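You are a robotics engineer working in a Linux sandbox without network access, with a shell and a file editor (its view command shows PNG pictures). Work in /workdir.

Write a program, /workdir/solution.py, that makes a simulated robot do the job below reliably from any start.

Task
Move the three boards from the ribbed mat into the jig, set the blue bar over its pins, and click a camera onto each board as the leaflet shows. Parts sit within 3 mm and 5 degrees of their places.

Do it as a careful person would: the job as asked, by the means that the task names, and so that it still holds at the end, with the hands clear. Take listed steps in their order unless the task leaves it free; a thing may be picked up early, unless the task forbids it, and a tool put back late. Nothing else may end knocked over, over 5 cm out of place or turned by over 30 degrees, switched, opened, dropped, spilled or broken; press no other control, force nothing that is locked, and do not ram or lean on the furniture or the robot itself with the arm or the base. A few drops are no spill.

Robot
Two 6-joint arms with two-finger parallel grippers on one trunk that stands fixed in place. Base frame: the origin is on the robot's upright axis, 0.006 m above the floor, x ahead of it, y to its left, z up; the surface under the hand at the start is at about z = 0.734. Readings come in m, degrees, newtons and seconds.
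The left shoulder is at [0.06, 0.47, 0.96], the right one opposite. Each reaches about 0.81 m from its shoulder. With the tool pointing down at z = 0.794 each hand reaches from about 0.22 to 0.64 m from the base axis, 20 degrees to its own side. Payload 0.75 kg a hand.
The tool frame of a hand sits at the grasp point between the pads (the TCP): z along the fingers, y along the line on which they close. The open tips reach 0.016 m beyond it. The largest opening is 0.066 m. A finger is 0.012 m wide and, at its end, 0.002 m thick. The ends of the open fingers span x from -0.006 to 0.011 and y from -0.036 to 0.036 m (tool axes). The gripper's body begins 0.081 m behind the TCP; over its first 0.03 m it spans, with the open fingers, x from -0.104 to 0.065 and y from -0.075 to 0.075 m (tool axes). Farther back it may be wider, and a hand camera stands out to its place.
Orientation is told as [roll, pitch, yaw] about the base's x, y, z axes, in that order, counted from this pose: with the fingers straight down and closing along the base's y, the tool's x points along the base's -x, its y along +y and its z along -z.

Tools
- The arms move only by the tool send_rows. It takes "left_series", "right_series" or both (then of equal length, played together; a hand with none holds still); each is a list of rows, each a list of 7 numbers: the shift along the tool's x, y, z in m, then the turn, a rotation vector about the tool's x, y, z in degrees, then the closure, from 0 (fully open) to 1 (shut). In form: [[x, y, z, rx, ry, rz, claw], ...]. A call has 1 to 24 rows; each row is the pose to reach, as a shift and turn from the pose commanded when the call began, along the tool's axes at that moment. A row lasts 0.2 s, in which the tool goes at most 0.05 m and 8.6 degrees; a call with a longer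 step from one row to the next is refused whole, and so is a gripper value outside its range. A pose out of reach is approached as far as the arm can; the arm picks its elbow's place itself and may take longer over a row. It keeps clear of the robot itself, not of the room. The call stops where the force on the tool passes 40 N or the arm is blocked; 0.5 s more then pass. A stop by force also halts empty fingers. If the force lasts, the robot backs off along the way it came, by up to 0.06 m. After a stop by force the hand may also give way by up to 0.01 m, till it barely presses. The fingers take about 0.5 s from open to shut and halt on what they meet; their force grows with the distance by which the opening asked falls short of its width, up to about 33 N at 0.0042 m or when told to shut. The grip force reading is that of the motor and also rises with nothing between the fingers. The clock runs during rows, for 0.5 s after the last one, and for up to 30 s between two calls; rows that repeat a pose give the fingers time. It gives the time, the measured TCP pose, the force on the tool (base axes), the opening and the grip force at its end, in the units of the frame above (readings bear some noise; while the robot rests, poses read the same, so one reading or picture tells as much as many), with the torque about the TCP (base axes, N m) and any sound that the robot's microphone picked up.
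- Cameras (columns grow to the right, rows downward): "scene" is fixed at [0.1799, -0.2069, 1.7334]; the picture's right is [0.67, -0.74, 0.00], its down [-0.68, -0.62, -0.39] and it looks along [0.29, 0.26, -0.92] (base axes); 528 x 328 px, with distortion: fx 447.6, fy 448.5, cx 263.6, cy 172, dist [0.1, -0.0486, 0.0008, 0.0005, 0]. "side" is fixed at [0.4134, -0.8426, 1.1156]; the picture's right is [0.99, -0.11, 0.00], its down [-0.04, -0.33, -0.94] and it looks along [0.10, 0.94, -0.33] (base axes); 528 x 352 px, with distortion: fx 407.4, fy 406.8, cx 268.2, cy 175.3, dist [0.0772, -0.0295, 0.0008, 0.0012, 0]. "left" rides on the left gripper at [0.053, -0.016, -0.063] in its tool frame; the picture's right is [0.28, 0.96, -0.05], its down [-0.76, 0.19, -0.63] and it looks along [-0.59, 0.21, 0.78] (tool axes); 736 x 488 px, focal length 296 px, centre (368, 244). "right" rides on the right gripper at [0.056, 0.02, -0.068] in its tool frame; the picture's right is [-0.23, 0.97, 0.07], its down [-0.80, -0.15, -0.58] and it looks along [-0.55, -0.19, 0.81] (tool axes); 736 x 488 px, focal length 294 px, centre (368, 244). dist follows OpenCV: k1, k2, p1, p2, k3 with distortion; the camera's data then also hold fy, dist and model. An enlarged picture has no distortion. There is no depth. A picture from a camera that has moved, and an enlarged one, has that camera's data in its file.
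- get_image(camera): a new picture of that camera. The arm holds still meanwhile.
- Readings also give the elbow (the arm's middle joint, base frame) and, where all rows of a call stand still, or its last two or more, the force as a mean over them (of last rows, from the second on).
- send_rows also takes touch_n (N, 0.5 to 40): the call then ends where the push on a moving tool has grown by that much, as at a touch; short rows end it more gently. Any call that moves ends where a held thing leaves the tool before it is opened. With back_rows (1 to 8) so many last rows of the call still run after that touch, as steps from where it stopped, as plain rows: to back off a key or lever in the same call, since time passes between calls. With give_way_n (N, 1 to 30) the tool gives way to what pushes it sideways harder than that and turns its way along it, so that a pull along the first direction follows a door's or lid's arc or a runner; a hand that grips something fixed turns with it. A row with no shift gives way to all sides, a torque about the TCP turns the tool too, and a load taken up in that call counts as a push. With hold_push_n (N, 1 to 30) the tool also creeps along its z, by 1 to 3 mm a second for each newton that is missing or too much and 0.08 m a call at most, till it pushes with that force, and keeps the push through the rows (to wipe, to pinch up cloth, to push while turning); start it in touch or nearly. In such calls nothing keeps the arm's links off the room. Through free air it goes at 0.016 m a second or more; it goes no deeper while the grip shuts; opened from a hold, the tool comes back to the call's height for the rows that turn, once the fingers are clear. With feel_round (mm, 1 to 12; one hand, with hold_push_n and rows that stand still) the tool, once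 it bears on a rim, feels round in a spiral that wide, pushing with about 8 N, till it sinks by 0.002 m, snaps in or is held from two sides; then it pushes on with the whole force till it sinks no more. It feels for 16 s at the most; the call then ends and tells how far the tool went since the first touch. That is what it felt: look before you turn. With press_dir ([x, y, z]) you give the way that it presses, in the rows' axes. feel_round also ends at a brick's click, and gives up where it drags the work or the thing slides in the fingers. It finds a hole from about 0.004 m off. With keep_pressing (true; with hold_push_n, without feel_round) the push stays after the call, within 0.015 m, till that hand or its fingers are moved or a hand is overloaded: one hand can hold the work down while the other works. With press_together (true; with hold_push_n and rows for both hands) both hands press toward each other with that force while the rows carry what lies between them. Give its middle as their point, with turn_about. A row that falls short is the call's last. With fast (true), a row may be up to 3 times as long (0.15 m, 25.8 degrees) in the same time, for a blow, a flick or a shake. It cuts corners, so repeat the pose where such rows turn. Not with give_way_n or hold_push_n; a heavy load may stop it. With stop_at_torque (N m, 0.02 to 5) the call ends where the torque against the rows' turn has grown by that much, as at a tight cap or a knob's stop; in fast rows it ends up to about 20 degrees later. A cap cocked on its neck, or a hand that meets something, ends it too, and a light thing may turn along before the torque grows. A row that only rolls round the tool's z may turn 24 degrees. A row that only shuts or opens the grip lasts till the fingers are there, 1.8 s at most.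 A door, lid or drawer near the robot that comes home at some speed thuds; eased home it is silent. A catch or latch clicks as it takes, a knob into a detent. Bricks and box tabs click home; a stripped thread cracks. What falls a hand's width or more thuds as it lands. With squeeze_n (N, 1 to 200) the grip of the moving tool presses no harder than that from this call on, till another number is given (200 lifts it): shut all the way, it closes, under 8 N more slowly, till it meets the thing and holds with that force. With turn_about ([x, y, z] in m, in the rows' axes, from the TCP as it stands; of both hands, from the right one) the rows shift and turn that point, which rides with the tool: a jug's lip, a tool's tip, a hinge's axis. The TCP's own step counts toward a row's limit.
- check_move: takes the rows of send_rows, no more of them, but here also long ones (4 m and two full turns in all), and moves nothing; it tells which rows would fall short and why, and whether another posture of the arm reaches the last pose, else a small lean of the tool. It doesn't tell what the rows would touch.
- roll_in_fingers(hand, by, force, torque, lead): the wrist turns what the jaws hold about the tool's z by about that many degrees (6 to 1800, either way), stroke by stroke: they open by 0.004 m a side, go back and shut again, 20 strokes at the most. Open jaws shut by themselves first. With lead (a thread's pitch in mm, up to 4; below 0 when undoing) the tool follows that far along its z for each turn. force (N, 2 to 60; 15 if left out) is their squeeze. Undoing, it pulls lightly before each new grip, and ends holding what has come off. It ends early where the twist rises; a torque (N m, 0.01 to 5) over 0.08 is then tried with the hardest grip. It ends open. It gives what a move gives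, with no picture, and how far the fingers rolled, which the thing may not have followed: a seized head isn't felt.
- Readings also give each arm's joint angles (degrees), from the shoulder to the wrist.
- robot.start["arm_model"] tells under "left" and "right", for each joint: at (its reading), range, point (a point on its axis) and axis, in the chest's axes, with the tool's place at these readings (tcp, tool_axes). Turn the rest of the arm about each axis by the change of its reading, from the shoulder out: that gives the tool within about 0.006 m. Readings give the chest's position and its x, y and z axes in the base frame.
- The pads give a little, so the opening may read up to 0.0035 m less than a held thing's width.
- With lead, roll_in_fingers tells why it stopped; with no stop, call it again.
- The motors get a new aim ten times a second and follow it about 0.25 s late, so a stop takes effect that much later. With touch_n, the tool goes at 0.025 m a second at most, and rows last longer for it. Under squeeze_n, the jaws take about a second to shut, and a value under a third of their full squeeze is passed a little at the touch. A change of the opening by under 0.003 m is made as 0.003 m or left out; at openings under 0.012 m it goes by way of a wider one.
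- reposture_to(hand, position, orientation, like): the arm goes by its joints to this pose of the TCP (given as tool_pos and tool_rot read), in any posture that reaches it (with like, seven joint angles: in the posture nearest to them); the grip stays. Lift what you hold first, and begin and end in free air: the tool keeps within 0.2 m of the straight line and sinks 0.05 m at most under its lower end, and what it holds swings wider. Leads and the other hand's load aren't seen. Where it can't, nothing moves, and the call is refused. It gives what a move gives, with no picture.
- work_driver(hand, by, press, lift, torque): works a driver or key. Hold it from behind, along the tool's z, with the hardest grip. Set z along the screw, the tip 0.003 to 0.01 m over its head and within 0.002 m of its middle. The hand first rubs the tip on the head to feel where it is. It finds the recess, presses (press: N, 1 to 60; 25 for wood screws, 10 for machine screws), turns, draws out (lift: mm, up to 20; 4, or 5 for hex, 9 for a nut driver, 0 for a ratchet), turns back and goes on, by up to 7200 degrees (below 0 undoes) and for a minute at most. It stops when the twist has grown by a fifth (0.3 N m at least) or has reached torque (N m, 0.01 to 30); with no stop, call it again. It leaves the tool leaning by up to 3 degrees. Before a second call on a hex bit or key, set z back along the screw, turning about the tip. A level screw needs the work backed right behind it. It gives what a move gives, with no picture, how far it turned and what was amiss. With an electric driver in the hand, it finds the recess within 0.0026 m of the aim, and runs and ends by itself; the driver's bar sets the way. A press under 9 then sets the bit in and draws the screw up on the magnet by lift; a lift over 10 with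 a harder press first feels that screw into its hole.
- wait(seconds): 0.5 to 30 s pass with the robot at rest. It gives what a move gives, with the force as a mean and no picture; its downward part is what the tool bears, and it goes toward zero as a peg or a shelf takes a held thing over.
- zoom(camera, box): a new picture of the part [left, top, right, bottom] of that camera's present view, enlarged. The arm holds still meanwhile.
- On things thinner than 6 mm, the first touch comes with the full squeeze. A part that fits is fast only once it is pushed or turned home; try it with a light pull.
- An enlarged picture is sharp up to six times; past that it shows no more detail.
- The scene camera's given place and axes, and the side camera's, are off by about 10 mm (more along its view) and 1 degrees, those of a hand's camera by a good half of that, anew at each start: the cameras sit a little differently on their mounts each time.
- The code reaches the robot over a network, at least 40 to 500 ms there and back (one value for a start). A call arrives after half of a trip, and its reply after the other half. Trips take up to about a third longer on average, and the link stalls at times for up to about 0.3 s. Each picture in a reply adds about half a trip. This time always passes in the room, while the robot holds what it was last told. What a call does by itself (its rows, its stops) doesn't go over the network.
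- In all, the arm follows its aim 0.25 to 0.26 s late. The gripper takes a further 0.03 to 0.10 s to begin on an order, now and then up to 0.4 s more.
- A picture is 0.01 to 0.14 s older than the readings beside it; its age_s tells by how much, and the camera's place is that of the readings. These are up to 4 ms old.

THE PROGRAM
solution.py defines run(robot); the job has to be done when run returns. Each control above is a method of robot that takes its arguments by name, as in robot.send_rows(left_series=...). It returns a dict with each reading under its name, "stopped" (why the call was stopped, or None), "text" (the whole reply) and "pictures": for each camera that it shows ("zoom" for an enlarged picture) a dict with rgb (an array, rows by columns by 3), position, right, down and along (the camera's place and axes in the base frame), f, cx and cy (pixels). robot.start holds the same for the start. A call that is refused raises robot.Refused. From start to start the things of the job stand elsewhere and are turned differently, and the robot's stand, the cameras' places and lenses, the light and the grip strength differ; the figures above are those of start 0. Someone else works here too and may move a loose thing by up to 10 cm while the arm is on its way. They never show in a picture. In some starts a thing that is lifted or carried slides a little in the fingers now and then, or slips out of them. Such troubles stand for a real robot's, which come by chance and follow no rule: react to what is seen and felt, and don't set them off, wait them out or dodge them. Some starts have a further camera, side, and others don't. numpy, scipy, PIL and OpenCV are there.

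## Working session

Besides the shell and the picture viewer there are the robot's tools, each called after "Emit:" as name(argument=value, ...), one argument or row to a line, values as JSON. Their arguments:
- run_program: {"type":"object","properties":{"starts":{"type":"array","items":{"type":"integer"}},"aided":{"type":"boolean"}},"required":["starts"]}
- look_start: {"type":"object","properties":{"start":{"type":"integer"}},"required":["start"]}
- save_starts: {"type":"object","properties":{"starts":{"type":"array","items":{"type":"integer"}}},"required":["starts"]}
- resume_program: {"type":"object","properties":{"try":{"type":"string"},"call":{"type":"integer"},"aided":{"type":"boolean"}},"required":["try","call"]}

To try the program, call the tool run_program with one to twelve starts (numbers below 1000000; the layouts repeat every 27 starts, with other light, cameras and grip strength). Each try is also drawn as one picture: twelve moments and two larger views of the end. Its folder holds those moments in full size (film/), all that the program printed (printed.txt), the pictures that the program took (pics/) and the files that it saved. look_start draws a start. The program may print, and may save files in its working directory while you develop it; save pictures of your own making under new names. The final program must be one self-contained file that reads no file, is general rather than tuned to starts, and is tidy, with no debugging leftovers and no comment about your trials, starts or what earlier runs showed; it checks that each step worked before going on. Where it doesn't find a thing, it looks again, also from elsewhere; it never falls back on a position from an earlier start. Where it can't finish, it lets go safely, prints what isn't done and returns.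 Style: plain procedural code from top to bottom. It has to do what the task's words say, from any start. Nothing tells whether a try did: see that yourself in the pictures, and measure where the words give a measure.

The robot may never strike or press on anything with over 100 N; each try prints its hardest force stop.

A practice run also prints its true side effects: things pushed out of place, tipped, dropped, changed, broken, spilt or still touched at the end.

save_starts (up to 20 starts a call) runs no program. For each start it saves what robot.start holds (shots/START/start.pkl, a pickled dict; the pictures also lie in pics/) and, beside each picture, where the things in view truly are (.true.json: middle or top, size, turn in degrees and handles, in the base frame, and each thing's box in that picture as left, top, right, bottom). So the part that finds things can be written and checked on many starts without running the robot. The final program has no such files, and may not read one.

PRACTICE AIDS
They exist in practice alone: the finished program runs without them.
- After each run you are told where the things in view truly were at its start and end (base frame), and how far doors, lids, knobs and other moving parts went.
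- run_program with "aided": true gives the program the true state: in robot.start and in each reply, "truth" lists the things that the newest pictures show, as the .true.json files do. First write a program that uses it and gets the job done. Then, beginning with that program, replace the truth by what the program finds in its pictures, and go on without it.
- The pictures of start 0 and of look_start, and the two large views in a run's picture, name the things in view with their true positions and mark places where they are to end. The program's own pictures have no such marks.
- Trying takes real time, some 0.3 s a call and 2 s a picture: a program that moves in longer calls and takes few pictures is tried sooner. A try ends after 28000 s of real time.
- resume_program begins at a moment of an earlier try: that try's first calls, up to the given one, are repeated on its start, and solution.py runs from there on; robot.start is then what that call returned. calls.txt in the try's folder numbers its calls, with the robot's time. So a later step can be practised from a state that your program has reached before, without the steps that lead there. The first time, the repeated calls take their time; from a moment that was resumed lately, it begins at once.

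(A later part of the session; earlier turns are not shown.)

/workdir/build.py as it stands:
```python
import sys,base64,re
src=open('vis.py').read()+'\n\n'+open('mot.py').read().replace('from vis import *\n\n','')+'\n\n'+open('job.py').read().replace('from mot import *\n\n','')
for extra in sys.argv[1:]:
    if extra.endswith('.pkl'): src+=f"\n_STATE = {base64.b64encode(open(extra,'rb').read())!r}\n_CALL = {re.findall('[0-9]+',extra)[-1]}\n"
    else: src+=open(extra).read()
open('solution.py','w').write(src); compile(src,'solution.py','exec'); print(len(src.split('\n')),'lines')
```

```bash
cd /workdir && wc -l vis.py mot.py job.py dev.py x.py build.py
```

```text
  272 vis.py
  212 mot.py
  566 job.py
  111 dev.py
   46 x.py
    6 build.py
 1213 total
```

```bash
cd /workdir && cat vis.py
```

```text
from itertools import product

import cv2
import numpy as np
from numpy.linalg import inv, norm
from scipy.spatial.transform import Rotation

# ---------------------------------------------------------------- poses (mm, degrees)


def pose(position=(0, 0, 0), turn=(0, 0, 0)):
    """4x4 pose from a position and a rotation vector."""
    T = np.eye(4)
    T[:3, :3] = Rotation.from_rotvec(turn, degrees=True).as_matrix()
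    T[:3, 3] = position
    return T


def from_axes(axes, position):
    return pose(1000 * np.array(position), Rotation.from_matrix(np.transpose(axes)).as_rotvec(degrees=True))


def raised(place, height):
    return pose((0, 0, height)) @ place


def turn_of(T):
    return Rotation.from_matrix(T[:3, :3]).as_rotvec(degrees=True)


def yaw_of(T):
    return np.degrees(np.arctan2(T[1, 0], T[0, 0]))


def apply(T, points):
    return np.asarray(points, float) @ T[:3, :3].T + T[:3, 3]


# ---------------------------------------------------------------- shapes of the things
# A shape is a list of edge samples: point, direction, height of the foot below it, tint.
# The tint is the change of colour met when crossing the edge from its right to its left.

TINTS = np.array([[.4, .4, .4], [-.4, -.4, -.4], [.5, .5, -1], [1, 0, -1], [-1, 0, 1], [0, -1, 1], [0, -.2, 1], [.4, -.9, 1]],
                 np.float32)
LIGHT, DARK, YELLOW, ORANGE, STEEL, BLUE, SKY, ROYAL = range(8)


def line(start, end, tint, step, foot=None):
    start, end = np.array(start, float), np.array(end, float)
    count = max(1, int(norm(end - start) / step))
    points = start + (end - start) * np.arange(1, count + 1)[:, None] / (count + 1)
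    feet = points[:, 2] if foot is None else np.full(count, foot)
    return np.c_[points, np.tile((end - start) / norm(end - start), (count, 1)), feet, np.full(count, tint)]


def patch(x0, x1, y0, y1, z, tint, step, foot=None, sides=(0, 1, 2, 3)):
    corners = [(x0, y0, z), (x1, y0, z), (x1, y1, z), (x0, y1, z), (x0, y0, z)]
    return np.vstack([line(corners[i], corners[i + 1], tint, step, foot) for i in sides])


def disc(x, y, z, radius, tint, count, foot=None):
    c, s = np.cos(np.arange(count) * 2 * np.pi / count), np.sin(np.arange(count) * 2 * np.pi / count)
    one = np.ones(count)
    return np.c_[x + radius * c, y + radius * s, z * one, -s, c, 0 * one, (z if foot is None else foot) * one, tint * one]


def print_frame(x0, x1, y0, y1, step, sides=(0, 1, 2, 3)):
    w = 0.24
    return np.vstack([patch(x0 - w, x1 + w, y0 - w, y1 + w, 0, LIGHT, step, sides=sides),
                      patch(x0 + w, x1 - w, y0 + w, y1 - w, 0, DARK, step, sides=sides)])


def moved(shape, place):
    points = apply(place, shape[:, :3])
    return np.c_[points, shape[:, 3:6] @ place[:3, :3].T, shape[:, 6] + points[:, 2] - shape[:, 2], shape[:, 7]]


def chamfered(face, crest, back):
    return (face, 0), (face, 16.2), (crest, 20.5), (back, 20.5), (back, 0)


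def outline(corners, eye, tint, step):
    """The edges that bound a convex body as seen from eye."""
    shadow = (corners - eye)[:, :2] / (eye[2] - corners[:, 2:])
    ring = corners[cv2.convexHull(np.float32(shadow), returnPoints=False)[:, 0]]
    return np.vstack([line(a, b, tint, step) for a, b in zip(ring, np.roll(ring, -1, axis=0))])


def fingers_shape(width):
    edges = []
    for side in (1, -1):
        corners = np.array([(12, 12.6, -9), (7.04, 1.66, 16), (7.04, .06, 16), (-2.94, .06, 16), (-17.06, 3.9, -24)])
        corners = ((corners + (0, width / 2, 0)) * (1, side, 1))[::side]
        edges += [line(a, b, DARK, 0.8) for a, b in zip(corners, corners[1:])]
    return np.vstack(edges)


BOARD_ROUGH = np.vstack([
    patch(-60.8, -28.8, -30.1, 30.7, .5, LIGHT, 3), disc(46.5, 16.5, 4.5, 12.1, YELLOW, 24, foot=.6),
    disc(46.5, 16.5, 4.75, 9.85, STEEL, 20), patch(45, 53.5, -20.1, -11.9, 3.6, LIGHT, 3)])
BOARD_FINE = np.vstack(
    [disc(-33.1 - 7.6 * i, y, .67, 1, DARK, 8) for i in range(4) for y in (22, 7.8, -6.8, -21)]
    + [disc(-22.5, y, 0, 1.69, LIGHT, 12) for y in np.arange(-17, 19, 5)]
    + [disc(x, y, 0, 2.65, LIGHT, 16) for x, y in ((57.5, -23.1), (5.5, 27), (2.5, -26.5), (-25, 25.5), (-25.5, -24))]
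    + [print_frame(-18, 26, -17, 24, 2), print_frame(28.38, 34.19, -13.84, -1.19, 1)])
MODULE_EDGES = np.vstack([
    disc(0, 0, 4.44, 3.27, DARK, 36, foot=4), disc(0, 0, 4.44, 1.33, BLUE, 12),
    patch(-15.86, -14.91, -7.4, 2.37, .79, LIGHT, .45), patch(-13.3, -5, -3.02, 3.02, .26, ORANGE, .6, sides=(0, 2)),
    line((-7.53, 2.3, .37), (-7.53, -2.3, .37), BLUE, .6), line((-13.5, -2.8, .79), (-13.5, 2.8, .79), STEEL, .6, foot=.26)])
SLOTS = (92, 0, -92)
JIG_EDGES = np.vstack(
    [patch(-105.7, 105.7, -155.7, 155.7, 0, ORANGE, 6, foot=-7.6)]
    + [patch(-87.6, 98, y - 21.8, y + 21.8, 9.7, STEEL, 6, foot=0, sides=(0, 1, 2)) for y in SLOTS])
JIG_POSTS = [np.array(corners) * (1, side, 1) + (0, slot, 0) for slot in SLOTS for side in (1, -1) for corners in (
    *([(x, y, z) for x in ends for y, z in chamfered(30.9, 33.5, 36.6)] for ends in ((-67.8, -58.7), (2.1, 14.2))),
    [(x, y, z) for x, z in chamfered(24.7, 27.6, 29.8) for y in (27.9, 35)],
    [(x, y, z) for x, z in chamfered(-91.2, -94.3, -97.3) for y in (16, 25.1)])]
BAR_EDGES = np.vstack([patch(-148, 148, -7.7, 7.7, 0, ROYAL, 3, sides=(0, 2)), patch(-151.8, 151.8, -7.7, 7.7, 0, ROYAL, 1, sides=(1, 3)),
                       disc(-142, 0, 0, 4.72, DARK, 28), disc(142, 0, 0, 4.72, DARK, 28)])
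REST_EDGES = patch(-48, 48, -52, 52, 0, LIGHT, 4)

# ---------------------------------------------------------------- finding shapes in pictures


def make_view(picture, correction=np.eye(4)):
    return {"pose": from_axes([picture["right"], picture["down"], picture["along"]], picture["position"]) @ correction,
            "f": picture["f"], "centre": np.array([picture["cx"], picture["cy"]]) - 0.5,
            "rgb": cv2.GaussianBlur(picture["rgb"].astype(np.float32), (0, 0), 0.7),
            "open": np.ones(picture["rgb"].shape[:2], np.uint8)}


def pixels(view, local):
    """Pixels of points given in the camera's axes."""
    return local[..., :2] / np.maximum(local[..., 2:], 1) * view["f"] + view["centre"]


def sample(image, at):
    at = at.astype(np.float32)
    return cv2.remap(image, at[..., 0], at[..., 1], cv2.INTER_LINEAR)


def silhouette(shape, eye):
    """Edge points as seen from eye: a side that faces it shows its foot."""
    points = shape[:, :3].copy()
    facing = np.cross(eye - points, shape[:, 3:6])[:, 2] > 0
    points[facing, 2] = shape[facing, 6]
    return points


def match_edges(view, shape, place, reach):
    """Looks across each edge of the shape for the step in colour that belongs to it."""
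    to_camera = inv(view["pose"]) @ place
    points = silhouette(shape, inv(to_camera)[:3, 3])
    local = apply(to_camera, points)
    at = pixels(view, local)
    shown = (sample(view["open"], at[None])[0] > 0) & (local[:, 2] > 10)
    points, local, at, shape = points[shown], local[shown], at[shown], shape[shown]
    if not shown.any():
        return points, at, at, np.zeros(0, bool)
    along = pixels(view, local + 0.1 * shape[:, 3:6] @ to_camera[:3, :3].T) - at
    along /= norm(along, axis=1, keepdims=True)
    across = np.c_[along[:, 1], -along[:, 0]]
    span = int(np.clip(reach * view["f"] / np.median(local[:, 2]), 2, 40)) + 2
    steps = np.arange(-span, span + 1)
    strip = sum(sample(view["rgb"], at[:, None] + steps[:, None] * across[:, None] + k * along[:, None]) for k in (-1, 0, 1)) / 3
    rise = np.einsum("nsc,nc->ns", strip[:, 2:] - strip[:, :-2], TINTS[shape[:, 7].astype(int)])
    before, here, after = rise[:, :-2], rise[:, 1:-1], rise[:, 2:]
    merit = np.sqrt(here * ((here >= before) & (here > after) & (here > 7))) * np.exp(-(steps[2:-2] / span) ** 2)
    best = np.arange(len(at)), merit.argmax(1)
    offset = steps[2:-2][best[1]] + (before - after)[best] / np.minimum(2 * (before - 2 * here + after)[best], -1e-6)
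    return points, at + offset[:, None] * across, across, merit[best] > 0


def fit(sights, guess, reaches, leeway=(15, 15, 15, 3, 3, 10), place=None):
    """Pose at which the shapes lie on their edges in the views, and the share of edges found there."""
    place = guess if place is None else place
    stiffness = 1 / np.square(leeway)
    for reach in reaches:
        matches = [match_edges(view, shape, place, reach) for view, shape in sights]
        for _ in range(3):
            drift = inv(guess) @ place
            normal, pull, hits = np.diag(stiffness), stiffness * np.r_[drift[:3, 3], turn_of(drift)], []
            for (view, _), (points, edge, across, found) in zip(sights, matches):
                to_camera = inv(view["pose"]) @ place
                local = apply(to_camera, points)
                scale = view["f"] / local[:, 2]
                error = ((pixels(view, local) - edge) * across).sum(1)
                slope = scale[:, None] * np.c_[across, -(across * local[:, :2]).sum(1) / local[:, 2]] @ to_camera[:3, :3]
                slope = np.c_[slope, np.radians(np.cross(points, slope))]
                spread = np.maximum(0.6, reach * scale / 2.5)
                weight = found / (1 + (error / spread) ** 2) ** 2 / (2 * spread) ** 2
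                normal += slope.T @ (slope * weight[:, None])
                pull += slope.T @ (weight * error)
                hits += list(found & (abs(error) < np.maximum(1, reach * scale / 2)))
            change = -np.linalg.solve(normal, pull)
            place = place @ pose(change[:3], change[3:])
    return place, np.sum(hits) / max(len(hits), 60)


def top_view(view, frame, half, grain):
    """The picture laid on the plane z = 0 of frame: rows run along y, columns along x."""
    xs, ys = (np.arange(-n, n + 1) * grain for n in np.ceil(np.divide(half, grain)))
    local = apply(inv(view["pose"]) @ frame, np.stack(np.broadcast_arrays(xs, ys[:, None], 0), -1))
    at = pixels(view, local)
    blur = 0.4 * grain * view["f"] / norm(view["pose"][:3, 3] - frame[:3, 3])
    shown = cv2.erode(sample(view["open"], at) * (local[..., 2] > 10), np.ones((5, 5)))
    return sample(cv2.GaussianBlur(view["rgb"], (0, 0), blur), at), shown


def scan(view, shape, guess, reach, twist, grain, count=1):
    """The likeliest poses of the shape in its plane, within reach and twist of the guess."""
    eye = apply(inv(guess), view["pose"][:3, 3])
    rim = int(norm(shape[:, :3], axis=1).max() * 1.2 / grain) + 2
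    turns = np.linspace(-twist, twist, 2 * int(twist * rim / 150) + 3)
    image, shown = top_view(view, guess, np.ones(2) * reach + rim * grain, grain)
    image = cv2.GaussianBlur(image, (0, 0), 1)
    angles = np.arange(16) * np.pi / 8
    answer = {}
    for tint in np.unique(shape[:, 7]):
        down, right = np.gradient(image @ TINTS[int(tint)])
        gain = shown / (np.hypot(down, right) + 1 + image.mean(2) / 25)
        answer[tint] = [((right * np.cos(a) + down * np.sin(a)) * gain).astype(np.float32) for a in angles]
    size = np.subtract(shown.shape, 2 * rim)
    best, best_turn = np.full(size, -1e9, np.float32), np.zeros(size)
    for turn in turns:
        turned = pose(turn=(0, 0, turn))
        points = silhouette(shape, apply(inv(turned), eye))
        points = apply(turned, [points, points + shape[:, 3:6]])
        points, onward = eye + (points - eye) * eye[2] / (eye[2] - points[..., 2:])
        cells = np.clip(np.round(points[:, :2] / grain).astype(int) + rim, 0, 2 * rim)
        facing = np.round(np.arctan2((onward - points)[:, 0], (points - onward)[:, 1]) * 8 / np.pi).astype(int) % 16
        score = np.zeros(size, np.float32)
        for (x, y), way, tint in zip(cells, facing, shape[:, 7]):
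            score += answer[tint][way][y:y + size[0], x:x + size[1]]
        best_turn[score > best] = turn
        best = np.maximum(best, score)
    places = []
    for _ in range(count):
        y, x = np.unravel_index(best.argmax(), size)
        places.append(guess @ pose(((x - size[1] // 2) * grain, (y - size[0] // 2) * grain, 0), (0, 0, best_turn[y, x])))
        cv2.circle(best, (int(x), int(y)), rim // 2, -1e9, -1)
    return places


def shape_from(eye, edges, kind):
    """The edges, with the outlines of the kind's posts, as far as none of its covers hides them from eye."""
    shape = np.vstack([edges] + [outline(post, eye, SKY, 3) for post in kind.get("posts", ())])
    for frame, box in kind.get("covers", ()):
        start, ends = apply(inv(frame), eye), apply(inv(frame), silhouette(shape, eye))
        crossings = (np.reshape(box, (3, 2)).T[:, None] - start) / (ends - start)
        entering, leaving = crossings.min(0).max(1), crossings.max(0).min(1)
        shape = shape[(entering > leaving) | (leaving > 0.999)]
    return shape


def home_in(view, kind, guesses, reach, twist):
    """Scans and fits ever finer shapes round one guess after another; gives the best pose and its share of edges found."""
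    stages = [stage for stage in kind["stages"][:-1] if reach > 2.5 * stage[1]] + kind["stages"][-1:]
    leeway = (reach, reach, min(reach / 3, 10), kind["sway"], 2, twist)
    results = []
    for guess in guesses:
        place, near = guess, (reach, twist)
        for stage, (edges, grain) in enumerate(stages):
            shape = shape_from(apply(inv(place), view["pose"][:3, 3]), edges, kind)
            place = scan(view, shape, place, *near, grain)[0]
            prior = prior if stage else place
            place, share = fit([(view, shape)], prior, grain * np.array([3, 2, 1.4, 1, 1]), leeway, place)
            near = (2 * grain, 2)
        results.append((place, share))
        if share > 0.8:
            break
    return max(results, key=lambda result: result[1])
```

```bash
cd /workdir && cat mot.py
```

```text
from vis import *

# ---------------------------------------------------------------- the arms
# Hand poses are those of the middle of the finger tips, with the axes of the tool.

TIP = pose((2.05, 0, 16))
DOWN = pose(turn=(0, 180, 0))
SHOULDERS = {"left": np.array([60, 470, 960]), "right": np.array([60, -470, 960])}
UPPER_ARM, FOREARM, WRIST = 305.8, 300.0, pose((0, 0, 199.7)) @ TIP
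WIDEST = 66
CARRIER = np.array([(x, y, -depth) for x, depth, outer in ((-26, 53, 30), (8, 62, 30), (10, 85, 48), (-26, 100, 48)) for y in (5, outer)])
STIFFNESS = np.array([43, 265, 227, 78, 37, 10])


class Mishap(Exception):
    """A step did not work out."""


def wrist_of(side, hands):
    return (hands @ inv(WRIST))[..., :3, 3] - SHOULDERS[side]


def joints_for(side, hands):
    x, y, z = wrist_of(side, hands).T
    bend = np.arccos(np.clip((x * x + y * y + z * z - UPPER_ARM ** 2 - FOREARM ** 2) / (2 * UPPER_ARM * FOREARM), -1, 1))
    swing = np.arctan2(y, x)
    lift = np.arctan2(np.hypot(x, y), z) - np.arctan2(FOREARM * np.sin(bend), UPPER_ARM + FOREARM * np.cos(bend))
    forearm = Rotation.from_euler("ZY", np.c_[swing, lift + bend])
    return np.degrees(np.c_[swing, lift, bend, (forearm.inv() * Rotation.from_matrix(hands[:, :3, :3])).as_euler("ZYZ")])


def hand_at(side, q):
    return (pose(SHOULDERS[side], (0, 0, q[0])) @ pose(turn=(0, q[1], 0)) @ pose((0, 0, UPPER_ARM), (0, q[2], 0))
            @ pose((0, 0, FOREARM), (0, 0, q[3])) @ pose(turn=(0, q[4], 0)) @ pose(turn=(0, 0, q[5])) @ WRIST)


def spare_reach(side, hands):
    """How far each hand pose is from the arm's limits, in about mm."""
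    q = joints_for(side, hands)
    return np.min([598 - norm(wrist_of(side, hands), axis=1), 2 * (81 - q[:, 1]), 2 * (q[:, 4] - 12), 2 * (124 - q[:, 4]),
                   2 * (172 - abs(q[:, 5]))], axis=0)


def note(arm, reply):
    side = arm["side"]
    turn = Rotation.from_euler("xyz", reply[side + "_tool_rot"], degrees=True).as_rotvec(degrees=True)
    arm["hand"] = pose(1000 * np.array(reply[side + "_tool_pos"]), turn) @ DOWN @ TIP
    arm["width"] = 1000 * reply[side + "_width"]
    arm["reply"] = reply


def give(q):
    """How far the joints sag under the arm's weight, and how far friction holds them back."""
    out = UPPER_ARM * np.sin(np.radians(q[1])) + FOREARM * np.sin(np.radians(q[1] + q[2]))
    return np.array([0, out / 380, .5, 0, .1, 0]), np.array([.27, out / 640, .45, .03, .05, .15])


def joints_now(arm):
    return joints_for(arm["side"], arm["hand"][None])[0]


def call(arm, control, **arguments):
    try:
        return getattr(arm["robot"], control)(**arguments)
    except arm["robot"].Refused as refusal:
        raise Mishap(f"the robot refused a call: {refusal}") from None


def take_aim(arm):
    """Gives the arm an absolute aim where it stands, from which later rows are counted."""
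    position, orientation, angles = (list(arm["reply"][arm["side"] + name]) for name in ("_tool_pos", "_tool_rot", "_joint angles"))
    reply = call(arm, "reposture_to", hand=arm["side"], position=position, orientation=orientation, like=angles)
    arm["aim"], arm["trim"] = arm["hand"], np.zeros(6)
    note(arm, reply)


def send(arm, aims, **options):
    for first in range(0, len(aims), 24):
        steps = [TIP @ inv(arm["aim"]) @ aim @ inv(TIP) for aim in aims[first:first + 24]]
        rows = [[*(step[:3, 3] / 1000).tolist(), *turn_of(step).tolist(), arm["claw"]] for step in steps]
        note(arm, call(arm, "send_rows", **{arm["side"] + "_series": rows}, **options))
        arm["aim"] = aims[first:first + 24][-1]
        arm["heard"] += arm["reply"]["text"]
        if arm["reply"]["stopped"]:
            arm["aim"] = arm["hand"]
            raise Mishap(f"the {arm['side']} arm was stopped: {arm['reply']['stopped']}")


def drive(arm, angles, step, free=True):
    """Leads the joints through the angles, aiming each ahead by its sag and its friction; in free air it learns the rest."""
    side, start = arm["side"], joints_now(arm)
    ways = np.clip(np.diff([start, *angles], axis=0) * len(angles) / 0.03, -1, 1)
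    aims = [arm["aim"]]
    for q, way in zip(angles, ways):
        sag, friction = give(q)
        aims += between(aims[-1], hand_at(side, q + arm["trim"] - sag + friction * way), step)
    send(arm, aims[1:] + aims[-1:] * 3)
    if free:
        reached = joints_now(arm)
        lead = angles[-1] + friction * ways[-1] - reached
        moved = (reached - start) * ways[-1] > 0.12
        arm["trim"] += 0.3 * np.clip(lead - np.where(moved, friction * ways[-1], np.clip(lead, -friction, friction)), -1, 1)


def glide(arm, *goals):
    path = [hand for start, end in zip((arm["hand"], *goals), goals) for hand in between(start, end, 6)]
    drive(arm, joints_for(arm["side"], np.array(path)), 12)


def nudge(arm, goal, free=True):
    """A short exact move: the sticky swing and elbow joints rest, so the hand may tilt a little."""
    side, q, moving = arm["side"], joints_now(arm), [1, 3, 4, 5]
    start = q.copy()
    for _ in range(3):
        hands = [hand_at(side, angles) for angles in (q, *(q + 0.1 * np.eye(6)[moving]))]
        misses = np.array([[*(goal - hand)[:3, 3], turn_of(goal @ inv(hand))[2]] for hand in hands])
        q[moving] += 0.1 * np.linalg.solve((misses[0] - misses[1:]).T, misses[0])
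    if q[1] > start[1] - 0.1:
        q[1] = max(q[1], start[1] + 0.03)
    drive(arm, [q], 1, free)


def bear_down(arm, force):
    """Aims the soft joints so far past where they stand that the finger tips press straight down with the force."""
    q = joints_now(arm)
    heights = np.array([hand_at(arm["side"], angles)[2, 3] for angles in (q, *(q + np.eye(6)))])
    levers = (heights[0] - heights[1:]) / np.radians(1) / 1000
    drive(arm, [q + np.degrees(force * levers / STIFFNESS)], 4, free=False)


def rattle(arm, radius):
    """Circles and twists the hand a little as it bears down, so that what it holds slides off a chamfer."""
    position, upright = arm["aim"][:3, 3], pose(turn=turn_of(arm["aim"]))
    circles = [pose(position + radius * np.array([np.cos(angle), np.sin(angle), 0]), (0, 0, radius / 3 * np.sin(1.5 * angle))) @ upright
               for angle in np.arange(16) * np.pi / 4]
    send(arm, circles + [arm["aim"]] * 2)


def between(start, end, step, spin=0):
    """Poses on the straight way to end; the turn about the vertical is made spin whole turns longer."""
    change = Rotation.from_matrix(end[:3, :3] @ start[:3, :3].T).as_quat(canonical=True)
    yaw = 2 * np.degrees(np.arctan2(change[2], change[3])) + 360 * spin
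    tilt = turn_of(pose(turn=(0, 0, -yaw)) @ end @ inv(start))
    shift = end[:3, 3] - start[:3, 3]
    count = int(max(norm(shift) / step, np.hypot(yaw, norm(tilt)) / 6)) + 1
    upright = pose(turn=turn_of(start))
    return [pose(start[:3, 3] + k * shift, (0, 0, k * yaw)) @ pose(turn=k * tilt) @ upright
            for k in np.arange(1, count + 1) / count]


def open_to(arm, width):
    """Sets the opening that the fingers take during the next move."""
    arm["claw"] = float(np.clip(1 - width / WIDEST, 0, 1))


def set_opening(arm, width, **options):
    open_to(arm, width)
    send(arm, [arm["aim"]] * 3, **options)


# ---------------------------------------------------------------- the hand cameras


def hide(view, points):
    """Leaves out the part of the view that a body with these corners covers."""
    outline = cv2.convexHull(np.int32(pixels(view, apply(inv(view["pose"]), points))))
    cv2.fillConvexPoly(view["open"], outline, 0)


def finger_corners(width, side, depths):
    return np.array([(x, side * (width / 2 + y), -d) for d in depths
                     for x in (5.3 + .2 * d, -5.3 - .353 * d) for y in (.096 * d - .3, 1.9 + .45 * d)])


def look(arm, points=None, fingers=False):
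    """A picture of the hand's camera, enlarged to the points if there are any."""
    camera, lens = arm["hand"] @ arm["mount"], arm["lens"]
    if points is None:
        picture = call(arm, "get_image", camera=arm["side"])["pictures"][arm["side"]]
    else:
        size = np.array(lens["open"].shape[::-1])
        at = np.clip(pixels(lens, apply(inv(camera), points)), 0, size)
        extent = size * np.clip((np.ptp(at, axis=0) / size).max(), 1 / 6, 1)
        corner = np.clip((at.min(0) + at.max(0) - extent) / 2, 0, size - extent)
        picture = call(arm, "zoom", camera=arm["side"], box=[*corner.tolist(), *(corner + extent).tolist()])["pictures"]["zoom"]
    view = make_view(picture)
    view["pose"] = camera
    for side in () if fingers else (1, -1):
        hide(view, apply(arm["hand"], finger_corners(arm["width"], side, (-.3, 70))))
        hide(view, apply(arm["hand"], (CARRIER + (0, arm["width"] / 2, 0)) * (1, side, 1)))
    return view


def calibrate(arm):
    """Finds the camera's true place on the hand from the outline of the fingers; tells whether they were made out."""
    given = arm["hand"] @ inv(TIP)
    shape, leeway = fingers_shape(arm["width"]), (6, 6, 8, .3, .3, .3)
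    wide = look(arm, fingers=True)
    tool, _ = max((fit([(wide, shape)], given, (12, 10, 8, 6, 4, 3, 2, 1), leeway, given @ pose(shift))
                   for shift in product((-15, -5, 5, 15), repeat=3)), key=lambda result: result[1])
    close = look(arm, apply(tool, shape[shape[:, 2] > 0, :3]), fingers=True)
    tool, share = fit([(wide, shape), (close, shape)], given, (1, .6, .4, .3), leeway, tool)
    if share > 0.6:
        arm["mount"] = inv(tool @ TIP) @ wide["pose"]
    return share > 0.6


def make_arm(robot, side):
    arm = {"robot": robot, "side": side, "claw": 0.0, "heard": "", "lens": make_view(robot.start["pictures"][side])}
    note(arm, robot.start)
    arm["mount"] = inv(arm["hand"]) @ arm["lens"]["pose"]
    return arm
```

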